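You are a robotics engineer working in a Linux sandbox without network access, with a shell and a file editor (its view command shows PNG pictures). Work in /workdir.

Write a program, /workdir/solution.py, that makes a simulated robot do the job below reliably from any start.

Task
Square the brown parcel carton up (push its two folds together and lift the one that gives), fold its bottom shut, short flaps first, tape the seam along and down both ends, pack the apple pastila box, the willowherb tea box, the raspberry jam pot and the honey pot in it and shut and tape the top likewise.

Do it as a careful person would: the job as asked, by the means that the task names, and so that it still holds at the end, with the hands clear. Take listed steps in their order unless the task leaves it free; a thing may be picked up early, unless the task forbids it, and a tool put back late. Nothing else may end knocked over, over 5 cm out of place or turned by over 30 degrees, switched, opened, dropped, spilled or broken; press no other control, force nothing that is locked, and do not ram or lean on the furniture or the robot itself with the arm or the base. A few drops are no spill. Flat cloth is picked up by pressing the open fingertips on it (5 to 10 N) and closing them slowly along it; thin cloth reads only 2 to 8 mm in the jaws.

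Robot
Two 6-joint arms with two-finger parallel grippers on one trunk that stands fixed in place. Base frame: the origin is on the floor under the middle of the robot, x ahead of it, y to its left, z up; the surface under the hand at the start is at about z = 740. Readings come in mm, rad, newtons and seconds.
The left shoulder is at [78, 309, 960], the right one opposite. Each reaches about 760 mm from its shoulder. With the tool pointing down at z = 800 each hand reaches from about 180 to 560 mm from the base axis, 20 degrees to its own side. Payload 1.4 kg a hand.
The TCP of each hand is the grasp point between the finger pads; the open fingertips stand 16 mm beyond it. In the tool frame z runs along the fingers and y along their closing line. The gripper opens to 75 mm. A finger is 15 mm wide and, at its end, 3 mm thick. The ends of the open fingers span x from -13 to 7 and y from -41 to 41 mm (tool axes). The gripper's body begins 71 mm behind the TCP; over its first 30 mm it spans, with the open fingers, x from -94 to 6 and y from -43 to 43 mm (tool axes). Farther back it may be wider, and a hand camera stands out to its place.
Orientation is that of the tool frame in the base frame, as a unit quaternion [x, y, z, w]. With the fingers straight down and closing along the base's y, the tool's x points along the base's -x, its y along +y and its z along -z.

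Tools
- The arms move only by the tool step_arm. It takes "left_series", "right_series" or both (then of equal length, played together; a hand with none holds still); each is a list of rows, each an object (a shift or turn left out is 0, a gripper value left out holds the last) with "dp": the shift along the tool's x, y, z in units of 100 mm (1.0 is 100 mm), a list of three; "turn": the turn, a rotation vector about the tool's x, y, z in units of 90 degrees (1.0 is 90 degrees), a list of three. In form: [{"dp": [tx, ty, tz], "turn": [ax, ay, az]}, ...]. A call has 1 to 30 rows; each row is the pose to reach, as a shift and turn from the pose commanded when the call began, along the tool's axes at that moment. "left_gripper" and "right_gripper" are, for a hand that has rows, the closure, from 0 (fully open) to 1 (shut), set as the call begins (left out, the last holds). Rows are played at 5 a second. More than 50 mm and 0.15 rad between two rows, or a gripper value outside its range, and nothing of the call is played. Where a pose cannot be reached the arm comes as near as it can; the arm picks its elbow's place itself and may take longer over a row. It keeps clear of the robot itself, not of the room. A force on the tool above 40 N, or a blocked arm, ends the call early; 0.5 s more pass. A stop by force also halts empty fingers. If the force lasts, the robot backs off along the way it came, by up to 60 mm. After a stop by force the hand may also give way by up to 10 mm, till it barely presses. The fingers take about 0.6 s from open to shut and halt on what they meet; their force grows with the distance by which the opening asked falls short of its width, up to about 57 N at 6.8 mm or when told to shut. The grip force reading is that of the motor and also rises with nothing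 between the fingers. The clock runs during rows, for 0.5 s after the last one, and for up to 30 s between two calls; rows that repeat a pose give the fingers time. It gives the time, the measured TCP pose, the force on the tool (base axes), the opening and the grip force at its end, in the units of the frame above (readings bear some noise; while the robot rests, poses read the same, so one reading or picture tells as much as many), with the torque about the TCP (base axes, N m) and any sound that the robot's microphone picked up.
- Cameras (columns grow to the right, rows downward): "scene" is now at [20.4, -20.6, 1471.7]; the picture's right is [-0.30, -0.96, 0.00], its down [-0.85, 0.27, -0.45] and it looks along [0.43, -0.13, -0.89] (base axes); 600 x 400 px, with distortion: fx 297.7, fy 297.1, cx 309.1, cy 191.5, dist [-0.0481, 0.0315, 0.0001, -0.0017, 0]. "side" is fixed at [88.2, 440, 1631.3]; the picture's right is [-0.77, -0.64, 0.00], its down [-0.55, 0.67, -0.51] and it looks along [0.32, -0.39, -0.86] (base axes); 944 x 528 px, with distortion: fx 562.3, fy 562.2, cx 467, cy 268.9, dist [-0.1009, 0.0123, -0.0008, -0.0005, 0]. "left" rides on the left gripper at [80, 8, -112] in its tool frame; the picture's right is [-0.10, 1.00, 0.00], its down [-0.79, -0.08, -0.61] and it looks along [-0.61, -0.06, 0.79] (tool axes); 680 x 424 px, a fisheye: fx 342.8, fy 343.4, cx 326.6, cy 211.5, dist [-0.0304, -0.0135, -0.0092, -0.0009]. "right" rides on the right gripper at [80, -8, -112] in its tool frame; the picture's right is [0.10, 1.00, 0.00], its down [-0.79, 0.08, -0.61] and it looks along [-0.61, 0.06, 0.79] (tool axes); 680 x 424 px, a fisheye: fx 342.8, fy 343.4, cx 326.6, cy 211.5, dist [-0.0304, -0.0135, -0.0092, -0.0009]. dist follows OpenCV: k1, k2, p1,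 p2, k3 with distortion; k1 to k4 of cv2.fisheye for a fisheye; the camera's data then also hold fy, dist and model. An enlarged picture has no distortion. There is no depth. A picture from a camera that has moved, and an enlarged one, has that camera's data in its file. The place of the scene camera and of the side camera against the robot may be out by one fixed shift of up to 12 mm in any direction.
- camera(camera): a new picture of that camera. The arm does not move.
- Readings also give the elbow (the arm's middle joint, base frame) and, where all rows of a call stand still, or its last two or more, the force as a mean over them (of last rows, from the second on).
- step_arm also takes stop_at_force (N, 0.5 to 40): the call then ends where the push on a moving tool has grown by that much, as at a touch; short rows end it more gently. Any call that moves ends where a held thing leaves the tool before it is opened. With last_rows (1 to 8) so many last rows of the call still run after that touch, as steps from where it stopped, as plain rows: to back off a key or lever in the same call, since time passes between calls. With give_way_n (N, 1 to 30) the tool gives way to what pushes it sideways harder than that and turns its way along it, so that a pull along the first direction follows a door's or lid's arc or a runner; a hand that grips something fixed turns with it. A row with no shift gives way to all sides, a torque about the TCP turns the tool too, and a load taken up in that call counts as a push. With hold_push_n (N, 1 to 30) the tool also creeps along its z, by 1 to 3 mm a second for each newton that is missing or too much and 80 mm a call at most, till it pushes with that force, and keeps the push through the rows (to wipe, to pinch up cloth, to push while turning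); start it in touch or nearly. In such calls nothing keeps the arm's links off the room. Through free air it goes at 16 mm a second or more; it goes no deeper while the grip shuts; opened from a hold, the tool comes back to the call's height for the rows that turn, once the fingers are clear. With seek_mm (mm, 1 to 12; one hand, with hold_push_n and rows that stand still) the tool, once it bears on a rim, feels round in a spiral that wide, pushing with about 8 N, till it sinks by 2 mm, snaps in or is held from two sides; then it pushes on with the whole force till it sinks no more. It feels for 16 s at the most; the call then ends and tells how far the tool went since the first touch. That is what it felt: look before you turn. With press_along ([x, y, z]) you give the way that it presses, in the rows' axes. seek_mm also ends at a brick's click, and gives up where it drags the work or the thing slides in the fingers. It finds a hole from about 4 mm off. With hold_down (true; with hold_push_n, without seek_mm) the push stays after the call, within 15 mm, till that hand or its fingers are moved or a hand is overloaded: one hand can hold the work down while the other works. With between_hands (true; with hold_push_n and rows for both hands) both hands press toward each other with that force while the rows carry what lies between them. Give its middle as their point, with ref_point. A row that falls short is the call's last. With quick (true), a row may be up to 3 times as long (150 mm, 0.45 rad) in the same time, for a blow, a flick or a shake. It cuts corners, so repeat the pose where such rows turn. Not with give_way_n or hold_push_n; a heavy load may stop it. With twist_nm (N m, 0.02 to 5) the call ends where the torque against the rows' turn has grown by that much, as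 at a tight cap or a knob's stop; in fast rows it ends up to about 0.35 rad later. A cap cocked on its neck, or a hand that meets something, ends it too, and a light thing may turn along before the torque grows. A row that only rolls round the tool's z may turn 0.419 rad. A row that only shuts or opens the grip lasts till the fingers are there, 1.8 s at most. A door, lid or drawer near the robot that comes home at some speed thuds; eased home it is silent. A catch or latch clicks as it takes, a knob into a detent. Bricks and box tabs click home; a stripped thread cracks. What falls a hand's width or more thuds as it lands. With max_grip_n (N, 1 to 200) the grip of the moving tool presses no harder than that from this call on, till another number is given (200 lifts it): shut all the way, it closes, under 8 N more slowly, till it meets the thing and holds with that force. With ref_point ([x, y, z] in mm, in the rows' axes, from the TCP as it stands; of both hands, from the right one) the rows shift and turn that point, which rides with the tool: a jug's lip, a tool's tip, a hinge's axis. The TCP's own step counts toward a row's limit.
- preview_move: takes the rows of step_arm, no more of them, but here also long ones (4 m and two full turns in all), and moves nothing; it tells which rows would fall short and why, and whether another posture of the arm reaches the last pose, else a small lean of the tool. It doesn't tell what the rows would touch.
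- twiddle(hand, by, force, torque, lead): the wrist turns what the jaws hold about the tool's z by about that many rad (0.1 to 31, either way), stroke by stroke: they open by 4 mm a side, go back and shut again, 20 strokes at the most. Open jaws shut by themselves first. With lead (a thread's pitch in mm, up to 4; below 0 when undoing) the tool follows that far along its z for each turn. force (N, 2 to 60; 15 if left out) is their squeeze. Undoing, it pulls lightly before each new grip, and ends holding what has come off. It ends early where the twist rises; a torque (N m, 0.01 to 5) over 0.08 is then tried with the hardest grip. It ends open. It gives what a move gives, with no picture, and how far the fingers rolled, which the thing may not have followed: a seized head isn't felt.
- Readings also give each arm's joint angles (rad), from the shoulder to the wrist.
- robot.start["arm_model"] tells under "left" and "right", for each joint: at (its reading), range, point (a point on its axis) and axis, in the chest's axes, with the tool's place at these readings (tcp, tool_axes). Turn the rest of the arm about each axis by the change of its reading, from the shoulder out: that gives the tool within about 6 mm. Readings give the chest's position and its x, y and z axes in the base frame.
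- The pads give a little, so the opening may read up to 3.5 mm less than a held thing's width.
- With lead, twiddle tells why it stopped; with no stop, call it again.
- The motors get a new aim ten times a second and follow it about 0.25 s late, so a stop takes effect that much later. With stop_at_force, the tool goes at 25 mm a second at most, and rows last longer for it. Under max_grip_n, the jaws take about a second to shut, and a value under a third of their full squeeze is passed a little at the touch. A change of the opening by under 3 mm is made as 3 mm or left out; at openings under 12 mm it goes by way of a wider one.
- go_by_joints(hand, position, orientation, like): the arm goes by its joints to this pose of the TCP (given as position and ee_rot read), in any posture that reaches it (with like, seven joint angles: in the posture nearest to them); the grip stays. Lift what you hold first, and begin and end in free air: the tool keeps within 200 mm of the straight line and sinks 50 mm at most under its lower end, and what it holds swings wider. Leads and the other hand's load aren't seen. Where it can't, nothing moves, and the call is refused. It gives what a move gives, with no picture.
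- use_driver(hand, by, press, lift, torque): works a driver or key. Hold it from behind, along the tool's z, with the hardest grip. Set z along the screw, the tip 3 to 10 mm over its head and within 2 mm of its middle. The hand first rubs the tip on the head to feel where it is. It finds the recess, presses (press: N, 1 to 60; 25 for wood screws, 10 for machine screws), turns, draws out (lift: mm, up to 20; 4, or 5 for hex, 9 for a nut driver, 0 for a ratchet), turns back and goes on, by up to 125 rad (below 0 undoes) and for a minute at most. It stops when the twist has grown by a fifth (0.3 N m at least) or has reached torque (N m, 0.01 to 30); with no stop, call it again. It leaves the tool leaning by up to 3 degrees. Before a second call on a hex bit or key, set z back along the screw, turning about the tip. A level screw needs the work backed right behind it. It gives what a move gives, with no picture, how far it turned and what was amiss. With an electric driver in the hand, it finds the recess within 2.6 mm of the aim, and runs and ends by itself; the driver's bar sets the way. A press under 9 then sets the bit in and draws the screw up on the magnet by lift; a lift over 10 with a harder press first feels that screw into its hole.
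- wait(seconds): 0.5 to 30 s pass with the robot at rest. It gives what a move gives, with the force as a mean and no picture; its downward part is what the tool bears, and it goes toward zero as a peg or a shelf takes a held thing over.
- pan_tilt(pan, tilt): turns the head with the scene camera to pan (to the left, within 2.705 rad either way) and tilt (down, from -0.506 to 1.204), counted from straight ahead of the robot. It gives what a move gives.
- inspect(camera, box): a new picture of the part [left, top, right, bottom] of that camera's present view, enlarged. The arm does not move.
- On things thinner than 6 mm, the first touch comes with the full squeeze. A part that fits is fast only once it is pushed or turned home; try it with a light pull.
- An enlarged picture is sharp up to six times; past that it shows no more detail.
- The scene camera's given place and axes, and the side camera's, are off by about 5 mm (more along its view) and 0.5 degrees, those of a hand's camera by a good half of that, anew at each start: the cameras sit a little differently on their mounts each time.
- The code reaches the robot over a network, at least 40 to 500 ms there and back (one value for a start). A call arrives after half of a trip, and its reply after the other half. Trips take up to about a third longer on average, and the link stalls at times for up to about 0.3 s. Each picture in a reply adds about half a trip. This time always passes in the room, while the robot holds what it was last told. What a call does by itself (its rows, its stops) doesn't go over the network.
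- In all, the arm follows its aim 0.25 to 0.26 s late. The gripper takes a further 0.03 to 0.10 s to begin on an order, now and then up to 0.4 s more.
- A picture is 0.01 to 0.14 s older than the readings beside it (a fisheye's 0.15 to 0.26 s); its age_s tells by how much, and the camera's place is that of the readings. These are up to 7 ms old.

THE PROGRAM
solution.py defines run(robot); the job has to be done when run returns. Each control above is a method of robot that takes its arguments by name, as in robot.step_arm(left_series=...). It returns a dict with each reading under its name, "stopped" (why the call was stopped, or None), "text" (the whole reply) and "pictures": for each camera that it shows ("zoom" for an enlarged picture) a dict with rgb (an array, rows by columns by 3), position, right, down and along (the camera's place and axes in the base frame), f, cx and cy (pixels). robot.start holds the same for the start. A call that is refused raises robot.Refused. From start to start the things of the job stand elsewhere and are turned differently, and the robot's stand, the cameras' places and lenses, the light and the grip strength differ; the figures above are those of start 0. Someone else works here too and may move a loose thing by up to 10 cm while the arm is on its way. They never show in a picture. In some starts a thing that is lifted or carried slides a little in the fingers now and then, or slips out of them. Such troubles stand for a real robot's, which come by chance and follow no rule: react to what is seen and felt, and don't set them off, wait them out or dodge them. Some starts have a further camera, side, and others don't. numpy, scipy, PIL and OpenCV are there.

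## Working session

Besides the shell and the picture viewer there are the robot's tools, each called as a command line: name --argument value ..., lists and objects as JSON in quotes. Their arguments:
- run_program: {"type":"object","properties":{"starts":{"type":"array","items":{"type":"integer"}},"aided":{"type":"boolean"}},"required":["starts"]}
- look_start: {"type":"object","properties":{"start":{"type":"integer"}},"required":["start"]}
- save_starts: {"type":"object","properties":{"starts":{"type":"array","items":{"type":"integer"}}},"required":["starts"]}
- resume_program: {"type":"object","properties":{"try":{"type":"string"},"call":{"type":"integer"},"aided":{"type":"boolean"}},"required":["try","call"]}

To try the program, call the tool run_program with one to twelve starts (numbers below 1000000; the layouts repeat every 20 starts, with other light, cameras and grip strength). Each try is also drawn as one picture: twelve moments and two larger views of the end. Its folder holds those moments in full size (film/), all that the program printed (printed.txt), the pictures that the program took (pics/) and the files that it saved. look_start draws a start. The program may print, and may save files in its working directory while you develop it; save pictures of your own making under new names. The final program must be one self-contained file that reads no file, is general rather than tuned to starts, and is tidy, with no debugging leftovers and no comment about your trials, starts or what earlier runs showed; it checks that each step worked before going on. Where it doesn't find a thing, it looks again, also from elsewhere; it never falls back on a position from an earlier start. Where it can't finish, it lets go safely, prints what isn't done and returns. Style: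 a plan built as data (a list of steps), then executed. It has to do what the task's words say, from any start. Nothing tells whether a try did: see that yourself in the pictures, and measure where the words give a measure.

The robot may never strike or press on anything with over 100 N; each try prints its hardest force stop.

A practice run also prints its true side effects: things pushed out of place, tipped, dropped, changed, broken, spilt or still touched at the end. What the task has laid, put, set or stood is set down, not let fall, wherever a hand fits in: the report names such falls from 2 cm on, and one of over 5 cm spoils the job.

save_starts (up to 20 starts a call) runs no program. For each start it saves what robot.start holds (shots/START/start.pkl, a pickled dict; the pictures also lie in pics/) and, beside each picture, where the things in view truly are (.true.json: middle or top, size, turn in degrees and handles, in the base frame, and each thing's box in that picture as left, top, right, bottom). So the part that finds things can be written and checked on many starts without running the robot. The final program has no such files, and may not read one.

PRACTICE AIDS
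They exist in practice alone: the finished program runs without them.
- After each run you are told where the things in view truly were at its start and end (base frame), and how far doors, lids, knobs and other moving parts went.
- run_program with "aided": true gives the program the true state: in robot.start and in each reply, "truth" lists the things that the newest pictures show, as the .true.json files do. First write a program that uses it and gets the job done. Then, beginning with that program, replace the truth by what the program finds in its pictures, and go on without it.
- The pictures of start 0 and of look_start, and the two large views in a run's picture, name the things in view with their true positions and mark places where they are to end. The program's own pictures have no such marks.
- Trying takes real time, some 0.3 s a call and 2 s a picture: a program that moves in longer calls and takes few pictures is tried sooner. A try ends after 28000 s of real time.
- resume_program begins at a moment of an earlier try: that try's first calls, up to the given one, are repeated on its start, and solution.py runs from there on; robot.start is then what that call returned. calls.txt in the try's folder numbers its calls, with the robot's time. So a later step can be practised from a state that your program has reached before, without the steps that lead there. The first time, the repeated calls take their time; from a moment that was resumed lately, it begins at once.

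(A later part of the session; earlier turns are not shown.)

```bash
cd /workdir && wc -l src/* dev/* && cat mk.sh
```

```text
   321 src/a_arms.py
   164 src/b_things.py
   245 src/c_see.py
   553 src/d_job.py
    81 src/z_dev.py
    22 dev/clear.py
    29 dev/dry.py
    62 dev/dry2.py
    19 dev/e1.py
    17 dev/e10.py
     9 dev/e11.py
    29 dev/e12.py
    20 dev/e13.py
    19 dev/e14.py
    18 dev/e15.py
    24 dev/e16.py
    22 dev/e17.py
    32 dev/e18.py
    22 dev/e19.py
    22 dev/e2.py
    25 dev/e20.py
    24 dev/e21.py
    22 dev/e22.py
    25 dev/e23.py
    45 dev/e24.py
    20 dev/e25.py
    16 dev/e26.py
    18 dev/e27.py
    17 dev/e28.py
    17 dev/e29.py
    15 dev/e3.py
    25 dev/e30.py
    11 dev/e4.py
    19 dev/e5.py
    23 dev/e6.py
    17 dev/e7.py
    17 dev/e8.py
    17 dev/e9.py
    41 dev/gen1.py
    44 dev/gen2.py
    43 dev/gen3.py
    61 dev/ident.py
    25 dev/ident2.py
    17 dev/k.py
    27 dev/kin.py
    43 dev/kin2.py
   221 dev/lib0.py
    18 dev/mont.py
    15 dev/rep.py
   156 dev/sim.py
    23 dev/v.py
    15 dev/v1.py
    16 dev/v2.py
    25 dev/v3.py
    16 dev/v4.py
    17 dev/vis0.py
    11 dev/x1.py
    15 dev/x2.py
    12 dev/x3.py
  2964 total
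#!/bin/bash
# mk.sh eyes(truth|see) stop [run step] ; extra patch file in $EXTRA
cd /workdir; cat src/a_arms.py src/b_things.py src/c_$1.py src/d_job.py src/z_dev.py $EXTRA > solution.py
if [ -n "$3" ]; then echo "RESUME=('$3',$4)" >> solution.py; grep -h "=== $4 " runs/$3*/log.txt; ls -d runs/$3*; else echo "RESUME=None" >> solution.py; fi
echo "STOP=${2:-99}" >> solution.py; python3 -m py_compile solution.py
```

```bash
cd /workdir && cat src/a_arms.py src/b_things.py
```

```text
"""Make up a parcel carton with two arms, pack four goods in it and tape it shut.

Lengths are in mm, angles in degrees and forces in newtons, all in the base frame, unless a
name says otherwise. The job is the list PLAN at the end of the file; run() executes it.
"""
from dataclasses import dataclass, field, replace
from functools import partial

import cv2
import numpy as np
from scipy import ndimage, signal
from scipy.spatial.transform import Rotation

TABLE = 740.0
X, Y, Z = np.eye(3)
HANDS = ("left", "right")


class Trouble(Exception):
    """A step did not come out as it should."""


# ---------------------------------------------------------------- geometry


def vec(*values):
    return np.array(values, float)


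def unit(v):
    return v / np.linalg.norm(v)


def cos_sin(angle):
    return np.cos(np.radians(angle)), np.sin(np.radians(angle))


def wrap(angle, period=360):
    return (angle + period / 2) % period - period / 2


def turn(axis, angle):
    return cv2.Rodrigues(unit(axis) * np.radians(angle))[0]


def rotvec(R):
    return Rotation.from_matrix(R).as_rotvec()


def heading(yaw, pitch, roll=0):
    """Tool axes for fingers that head along yaw, are pitched down and rolled about themselves."""
    return turn(Z, yaw) @ turn(Y, pitch + 90) @ turn(Z, roll)


@dataclass
class Place:
    """An upright frame on the table: x away from the robot, y to its left when yaw is 0."""
    x: float
    y: float
    yaw: float = 0.0

    @property
    def R(self):
        return turn(Z, self.yaw)

    def at(self, x=0.0, y=0.0, z=0.0):
        return vec(self.x, self.y, TABLE) + self.R @ vec(x, y, z)

    def local(self, point):
        return self.R.T @ (point - self.at())

    def moved(self, x, y, yaw=0.0):
        return Place(self.x + x, self.y + y, self.yaw + yaw)

    def near(self, other, distance, angle):
        return (np.hypot(self.x - other.x, self.y - other.y) < distance
                and abs(wrap(self.yaw - other.yaw)) < angle)


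# ---------------------------------------------------------------- arms

SHOULDER = {"left": vec(60, 300, 960), "right": vec(60, -300, 960)}
UPPER_ARM, FOREARM, FOREARM_BEND = 264.0, np.hypot(245, 60), np.arctan2(60, 245)
WRIST_TO_TCP = vec(44, 0, 166.3)
JOINT_LOW = vec(-2.57, -1.52, 0.05, -1.52, 0.05, -2.04)
JOINT_HIGH = vec(2.57, 2.04, 3.04, 1.52, 3.09, 2.04)
STIFFNESS = vec(80, 80, 80, 10, 10, 10)               # N m per rad
FRICTION = vec(0.3, 0.85, 0.85, 0.09, 0.07, 0.05)     # N m
FINGERTIP = vec(0, 0, 16)


@dataclass
class Goal:
    """A pose of the TCP, with the force and torque (N, N m) that the tool is to exert there."""
    p: np.ndarray
    R: np.ndarray
    wrench: np.ndarray = field(default_factory=lambda: np.zeros(6))

    @property
    def tip(self):
        return self.p + self.R @ FINGERTIP

    @property
    def inverse(self):
        return Goal(-self.R.T @ self.p, self.R.T)

    def __matmul__(self, other):
        return Goal(self.p + self.R @ other.p, self.R @ other.R)

    def pushing(self, force, at=None):
        lever = ((self.tip if at is None else at) - self.p) / 1000
        return Goal(self.p, self.R, self.wrench + np.r_[force, np.cross(lever, force)])

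    def shifted(self, shift):
        return Goal(self.p + shift, self.R, self.wrench)

    def toward(self, other, share):
        R = self.R @ Rotation.from_rotvec(rotvec(self.R.T @ other.R) * share).as_matrix()
        return Goal(self.p + (other.p - self.p) * share, R,
                    self.wrench + (other.wrench - self.wrench) * share)

    def rows_to(self, other, step):
        """How many rows the way to the other pose takes, as a real number."""
        return max(np.linalg.norm(other.p - self.p) / step,
                   np.linalg.norm(rotvec(self.R.T @ other.R)) / 0.14)


def tip_at(point, R, spot=FINGERTIP):
    """The goal that puts a spot of the tool on a point."""
    return Goal(point - R @ spot, R)


def small_motion(values, about=0 * Z):
    """A shift (three values) and a turn (three more) about a point, as a pose."""
    R = cv2.Rodrigues(np.radians(values[3:]))[0]
    return Goal(about + values[:3] - R @ about, R)


def solve_joints(hand, goal):
    """Joint angles (rad) for a pose, and the room (rad) that is left to the arm's limits."""
    wrist = goal.p - goal.R @ WRIST_TO_TCP - SHOULDER[hand]
    azimuth = np.arctan2(wrist[1], wrist[0])
    out = vec(np.cos(azimuth), np.sin(azimuth), 0)
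    fingers = goal.R[:, 2]
    pitch = np.arctan2(-fingers[2], fingers @ out)
    yaw = np.arccos(np.clip(fingers[1] * out[0] - fingers[0] * out[1], -1, 1))
    unrolled = -np.cos(pitch) * Z - np.sin(pitch) * out
    roll = np.arctan2(-unrolled @ goal.R[:, 1], unrolled @ goal.R[:, 0])
    ahead, up = wrist @ out - 20 - 74 * np.cos(pitch), wrist[2] + 74 * np.sin(pitch)
    slack = 510 - np.hypot(ahead, up)
    span = np.clip(510 - slack, 60, 510)
    rise = np.arctan2(up, ahead) + np.arccos(
        (UPPER_ARM ** 2 + span ** 2 - FOREARM ** 2) / (2 * UPPER_ARM * span))
    droop = FOREARM_BEND - np.arctan2(up - UPPER_ARM * np.sin(rise), ahead - UPPER_ARM * np.cos(rise))
    q = vec(azimuth, np.pi / 2 - rise, droop + rise, pitch - droop, yaw, roll)
    return q, min((q - JOINT_LOW).min(), (JOINT_HIGH - q).min(), slack / 100)


def joints(hand, goal):
    return solve_joints(hand, goal)[0]


def room(hand, goals):
    return min(solve_joints(hand, goal)[1] for goal in goals)


def pose_of(hand, q):
    out = vec(np.cos(q[0]), np.sin(q[0]), 0)
    droop = q[1] + q[2] - np.pi / 2
    pitch = droop + q[3]
    ahead = 20 + UPPER_ARM * np.sin(q[1]) + FOREARM * np.cos(FOREARM_BEND - droop) + 74 * np.cos(pitch)
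    up = UPPER_ARM * np.cos(q[1]) + FOREARM * np.sin(FOREARM_BEND - droop) - 74 * np.sin(pitch)
    azimuth, pitch, yaw, roll = np.degrees([q[0], pitch, q[4], q[5]])
    R = heading(azimuth, pitch) @ turn(X, yaw - 90) @ turn(Z, roll)
    return Goal(SHOULDER[hand] + out * ahead + Z * up + R @ WRIST_TO_TCP, R)


def jacobian(hand, q):
    here, columns = pose_of(hand, q), []
    for nudge in 1e-5 * np.eye(6):
        there = pose_of(hand, q + nudge)
        spin = there.R @ here.R.T
        columns.append(np.r_[(there.p - here.p) / 1000, spin[2, 1], spin[0, 2], spin[1, 0]] / 1e-5)
    return np.array(columns).T


class Skew:
    """How an arm truly stands: it droops, and the zeros of its joints and its base are off. The
    values are the six zeros, then the shift and turn of a hand that points down ahead of its base."""

    def __init__(self, hand, values=np.zeros(12)):
        ahead = Goal(SHOULDER[hand] + vec(300, 0, -100), heading(0, 90))
        self.hand, self.zeros, self.base = hand, values[:6], small_motion(np.zeros(6))
        self.base = small_motion(values[6:], ahead.p) @ Goal(ahead.p - self.true(ahead).p, np.eye(3))

    def offsets(self, q):
        pitch = q[1:4].sum() - np.pi / 2
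        droop = vec(0, 0.45 * np.sin(q[1]), 0, 0.85 * np.cos(pitch), 0.43 * np.sin(pitch) * np.cos(q[4]), 0)
        return np.radians(self.zeros + droop)

    def true(self, read):
        q = joints(self.hand, read)
        return self.base @ pose_of(self.hand, q + self.offsets(q))

    def motor_angles(self, true):
        q = joints(self.hand, self.base.inverse @ true)
        return q - self.offsets(q)


class Arms:
    """Moves the soft arms. Each command leads its goal by what the joints give under the
    wanted push and under their own friction, and by a trim that takes out what is left."""

    def __init__(self, robot):
        self.robot, self.reading = robot, robot.start
        self.skew = {hand: Skew(hand) for hand in HANDS}
        self.goal = {hand: self.read_pose(hand) for hand in HANDS}
        self.command = dict(self.goal)
        self.drag = {hand: np.zeros(6) for hand in HANDS}
        self.trim = {hand: np.zeros(6) for hand in HANDS}
        self.sounds = ""

    def pose(self, hand):
        return self.skew[hand].true(self.read_pose(hand))

    def read_pose(self, hand):
        return Goal(vec(*self.reading[hand + "_position"]),
                    Rotation.from_quat(self.reading[hand + "_ee_rot"]).as_matrix())

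    def opening(self, hand):
        return self.reading[hand + "_opening"]

    def note(self, reply):
        self.reading = reply
        self.sounds += " " + str(reply.get("heard", ""))

    def heard(self):
        """The sounds since this was last asked."""
        sounds, self.sounds = self.sounds, ""
        return sounds

    def wait(self, seconds):
        self.note(self.robot.wait(seconds=seconds))

    def move(self, left=None, right=None, step=40, jaws=None, hold=0, **options):
        """Go straight through the goals of each hand, both in step. False if stopped on the way."""
        ways = {hand: way if isinstance(way, list) else [way]
                for hand, way in zip(HANDS, (left, right)) if way is not None}
        for hand in jaws or {}:
            ways.setdefault(hand, [self.goal[hand]])
        rows = []
        for leg in range(max(map(len, ways.values()))):
            begin = dict(self.goal)
            end = {hand: way[min(leg, len(way) - 1)] for hand, way in ways.items()}
            count = int(max(begin[hand].rows_to(end[hand], step) for hand in ways)) + 1
            for k in range(1, count + 1):
                last = rows[-1] if rows else self.command
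                row = {hand: self.lead(hand, begin[hand].toward(end[hand], k / count)) for hand in ways}
                parts = int(max(last[hand].rows_to(row[hand], min(step + 15, 49)) for hand in ways)) + 1
                rows += [{hand: last[hand].toward(row[hand], j / parts) for hand in ways}
                         for j in range(1, parts + 1)]
        rows += rows[-1:] * hold
        for hand, opening in (jaws or {}).items():
            options[hand + "_gripper"] = 1 - opening / 75
        return all(self.play(rows[first:first + 30], options) for first in range(0, len(rows), 30))

    def lead(self, hand, goal):
        """Take this goal as the hand's next one and give the command for it."""
        q = joints(hand, goal)
        self.drag[hand] = np.clip(self.drag[hand] + (q - joints(hand, self.goal[hand])) / 0.004, -1, 1)
        self.goal[hand] = goal
        torque = FRICTION * self.drag[hand]
        if goal.wrench.any():
            torque = torque + jacobian(hand, q).T @ goal.wrench
        q = self.skew[hand].motor_angles(goal) + torque / STIFFNESS + self.trim[hand]
        return pose_of(hand, np.clip(q, JOINT_LOW, JOINT_HIGH))

    def play(self, rows, options):
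        series = {}
        for hand in rows[0]:
            begin = self.command[hand]
            series[hand + "_series"] = [
                {"dp": (begin.R.T @ (row[hand].p - begin.p) / 100).tolist(),
                 "turn": (rotvec(begin.R.T @ row[hand].R) / (np.pi / 2)).tolist()} for row in rows]
        self.note(self.robot.step_arm(**series, **options))
        self.command.update(rows[-1])
        if not self.reading["stopped"] and "out of reach" not in self.reading["text"]:
            return True
        for hand in rows[0]:
            self.command[hand], self.goal[hand] = self.read_pose(hand), self.pose(hand)
            self.drag[hand], self.trim[hand] = np.zeros(6), np.zeros(6)
        return False

    def swing(self, left=None, right=None, **options):
        """Go through free air by the joints."""
        ends = {hand: goal for hand, goal in zip(HANDS, (left, right)) if goal is not None}
        for _ in range(2):
            spans = {hand: (joints(hand, self.goal[hand]), joints(hand, end)) for hand, end in ends.items()}
            count = int(max(np.abs(b - a).max() for a, b in spans.values()) / 0.35) + 1
            ways = {}
            for hand, (a, b) in spans.items():
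                self.trim[hand] = np.zeros(6)
                ways[hand] = [replace(pose_of(hand, a + (b - a) * share),
                                      wrench=self.goal[hand].toward(ends[hand], share).wrench)
                              for share in np.arange(1, count + 1) / count]
            if self.move(**ways, **options):
                return
        raise Trouble("an arm was stopped on its way")

    def reach(self, left=None, right=None, **options):
        """Move, then take out what the hands have fallen short by."""
        arrived = self.move(left, right, **options)
        off = {hand: self.goal[hand] for hand, way in zip(HANDS, (left, right)) if way is not None
               and np.linalg.norm(self.goal[hand].tip - self.pose(hand).tip) > 2.5}
        for hand, goal in off.items():
            self.correct(hand, goal)
        return arrived and (not off or self.move(**off))

    def correct(self, hand, goal, gain=0.9):
        miss = joints(hand, goal) - joints(hand, self.pose(hand))
        self.trim[hand] = np.clip(self.trim[hand] + gain * miss, -0.06, 0.06)


# ---------------------------------------------------------------- shapes
# A shape is an array of boxes; a box is four rows: its middle and its three edges.

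def block(middle, size):
    return np.array([[middle, *np.diag(size)]], float)


def drum(middle, radius, height, sides=20):
    plank = block(0 * Z, (2 * radius, 2 * radius * np.tan(np.pi / sides), height))
    return np.vstack([placed(plank, middle, turn(Z, a)) for a in np.arange(0, 180, 360 / sides)])


def bar(begin, end, thickness):
    across = unit(np.cross(end - begin, vec(0.01, 0.02, 1))) * thickness
    along = unit(end - begin)
    return np.array([[(begin + end) / 2, end - begin + along * thickness, across, np.cross(along, across)]])


def placed(shape, p, R):
    shape = shape @ R.T
    shape[:, 0] += p
    return shape


def first_hit(eye, rays, shape):
    """How far along each ray the shape is met, in lengths of that ray; infinite for a miss."""
    into_box = np.linalg.inv(shape[:, 1:]).transpose(0, 2, 1)
    start = (into_box @ (eye - shape[:, 0])[..., None]).astype(np.float32)
    slowness = 1 / (into_box @ rays.T + 1e-12).astype(np.float32)
    middle, half = -start * slowness, np.abs(slowness) / 2
    enter, leave = (middle - half).max(1), (middle + half).min(1)
    return np.where((enter < leave) & (enter > 0), enter, np.inf).min(0)


def arm_shape(hand, pose, opening):
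    """A generous hull of an arm, for what it hides in a picture."""
    q = joints(hand, pose)
    out = vec(np.cos(q[0]), np.sin(q[0]), 0)
    pitch = q[1:4].sum() - np.pi / 2
    elbow = SHOULDER[hand] + 20 * out + UPPER_ARM * (np.sin(q[1]) * out + np.cos(q[1]) * Z)
    wrist = pose.p - pose.R @ WRIST_TO_TCP
    cuff = wrist - 74 * (np.cos(pitch) * out - np.sin(pitch) * Z)
    parts = [((-44, 0, -130), (86, 86, 120)), ((-44, 0, -78), (112, 125, 40)), ((48, 0, -119), (106, 44, 34))]
    for side in (-1, 1):
        parts += [((x, side * (opening / 2 + y), z), size) for x, y, z, size in (
            (-4, 2, 8, (30, 14, 26)), (-18, 6, -14, (58, 24, 22)), (-44, 14, -45, (110, 42, 42)))]
    tool = placed(np.vstack([block(*part) for part in parts]), pose.p, pose.R)
    return np.vstack([bar(SHOULDER[hand], elbow, 90), bar(elbow + 35 * Z, cuff, 95), bar(cuff, wrist, 80), tool])


# ---------------------------------------------------------------- the things

LENGTH, WIDTH, FLAP, CARD = 200.0, 140.0, 70.5, 3.5
SHORT_HINGE, LONG_HINGE = 47.0, 50.5                  # from the middle of the walls
MIDDLE_HEIGHT = {"": 73.0, "bottom": 121.0, "top": 54.0}      # of the walls, with that end up
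BOARD = 8.0


@dataclass
class Carton:
    """Lying, the place is the middle of the wall on the table; standing, that of the footprint."""
    place: Place
    end_up: str = ""                                  # "" while it lies, "bottom" or "top"
    corner: float = 2.0                               # the angle at its folds, 90 when square
    flaps: tuple = (0.0, 0.0, 0.0, 0.0)               # upper left, right, far, near; 90 when shut
    taped: bool = False                               # its bottom, the far end if it lies again
    name, colour, turns = "carton", "brown", range(-36, 37, 9)

    def at(self, x=0.0, y=0.0, z=0.0):
        """A point of the standing carton, z counted from its shut upper face."""
        return self.place.at(x, y, MIDDLE_HEIGHT[self.end_up] + LONG_HINGE + CARD + z)

    @property
    def spread(self):
        """How unsure its place, its corner and its flaps are."""
        return vec(30, 30, 10, 8 if self.corner > 5 and not self.taped else 0.1,
                   *[6 if 5 < flap < 80 else 0.3 for flap in self.flaps])

    def varied(self, by):
        return replace(self, place=self.place.moved(*by[:3]), corner=self.corner + by[3],
                       flaps=tuple(self.flaps + by[4:]))

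    @property
    def shape(self):
        c, s = cos_sin(self.corner)
        along, across = LENGTH * Y, WIDTH * vec(0, -c, s)
        walls = ((along / 2, across, SHORT_HINGE), (-along / 2, -across, SHORT_HINGE),
                 (across / 2, -along, LONG_HINGE), (-across / 2, along, LONG_HINGE))
        boxes = []
        for (middle, edge, hinge), flap in zip(walls, self.flaps):
            out = unit(vec(0, edge[2], -edge[1]))
            boxes.append([middle + out * CARD / 2, edge + 2 * unit(edge), 2 * hinge * X, out * CARD])
            for end, angle in ((-X, flap), (X, 90 * self.taped)):
                c, s = cos_sin(angle)
                reach, face = (end * c - out * s) * FLAP, (out * c + end * s) * CARD
                boxes.append([middle + end * hinge + (reach + face) / 2, edge - 4 * unit(edge), reach, face])
        if self.end_up:
            return placed(np.array(boxes), self.place.at(z=MIDDLE_HEIGHT[self.end_up]), self.place.R @ turn(Y, 90))
        return placed(np.array(boxes), self.place.at(*(across / 2 + CARD * Z)), self.place.R)


@dataclass
class Solid:
    """A rigid thing on the table."""
    place: Place
    spread = vec(30, 30, 10)

    def varied(self, by):
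        return replace(self, place=self.place.moved(*by))

    @property
    def shape(self):
        return placed(self.own_shape, self.place.at(), self.place.R)


class Gun(Solid):
    """The tape gun's own frame has x toward its nose and z up while it lies on its side plate."""
    name, colour, turns = "tape gun", "orange", range(-80, 81, 10)
    own_shape = np.vstack([drum(vec(35.5, 7.5, 29), 55, 48), block((-93.5, -17.3, 29), (120, 22, 30))])


GUN_HEIGHT, GUN_WEIGHT = 29.0, 4.2
GUN_HULL = np.vstack([block((68, 0, 0), (190, 145, 74)), block((-90, -17, 0), (140, 40, 46))])
GUN_MASS_CENTRE, ROLLER, ROLLER_RADIUS = vec(10, -10, 0), vec(141.5, -50.5, 0), 12.0
HANDLE_MIDDLE, HANDLE_NECK = vec(-80, -17.3, -5), vec(-46, -17.3, -5)


@dataclass
class Good(Solid):
    name: str
    colour: str
    size: tuple                                       # between the jaws, along them, height
    squeeze: float
    slot: tuple                                       # x and y of its foot in the carton
    hand_yaw: float                                   # of the hand in the carton
    lean: tuple                                       # of the hand toward x and y there

    @property
    def round(self):
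        return self.size[0] == self.size[1]

    @property
    def grip_height(self):
        return self.size[2] - 9

    @property
    def turns(self):
        return [0] if self.round else range(-90, 90, 10)

    @property
    def own_shape(self):
        """All of a box; of a pot, the lid that bears its colour."""
        if self.round:
            return drum(Z * (BOARD + self.size[2] - 6), self.size[0] / 2, 12)
        return block(Z * (BOARD + self.size[2] / 2), self.size)


GOODS_AREA = Place(480, 100)                          # where the search for the goods begins
PASTILA = Good(GOODS_AREA, "apple pastila box", "pink", (45, 110, 35), 12, (38, 36), -90, (-13, 0))
TEA = Good(GOODS_AREA, "willowherb tea box", "green", (45, 75, 70), 12, (-36, 50), -90, (11, 0))
JAM = Good(GOODS_AREA, "raspberry jam pot", "red", (52, 52, 74), 25, (-35, -64), 0, (0, 12))
HONEY = Good(GOODS_AREA, "honey pot", "yellow", (52, 52, 74), 25, (35, -64), -180, (0, 12))
```

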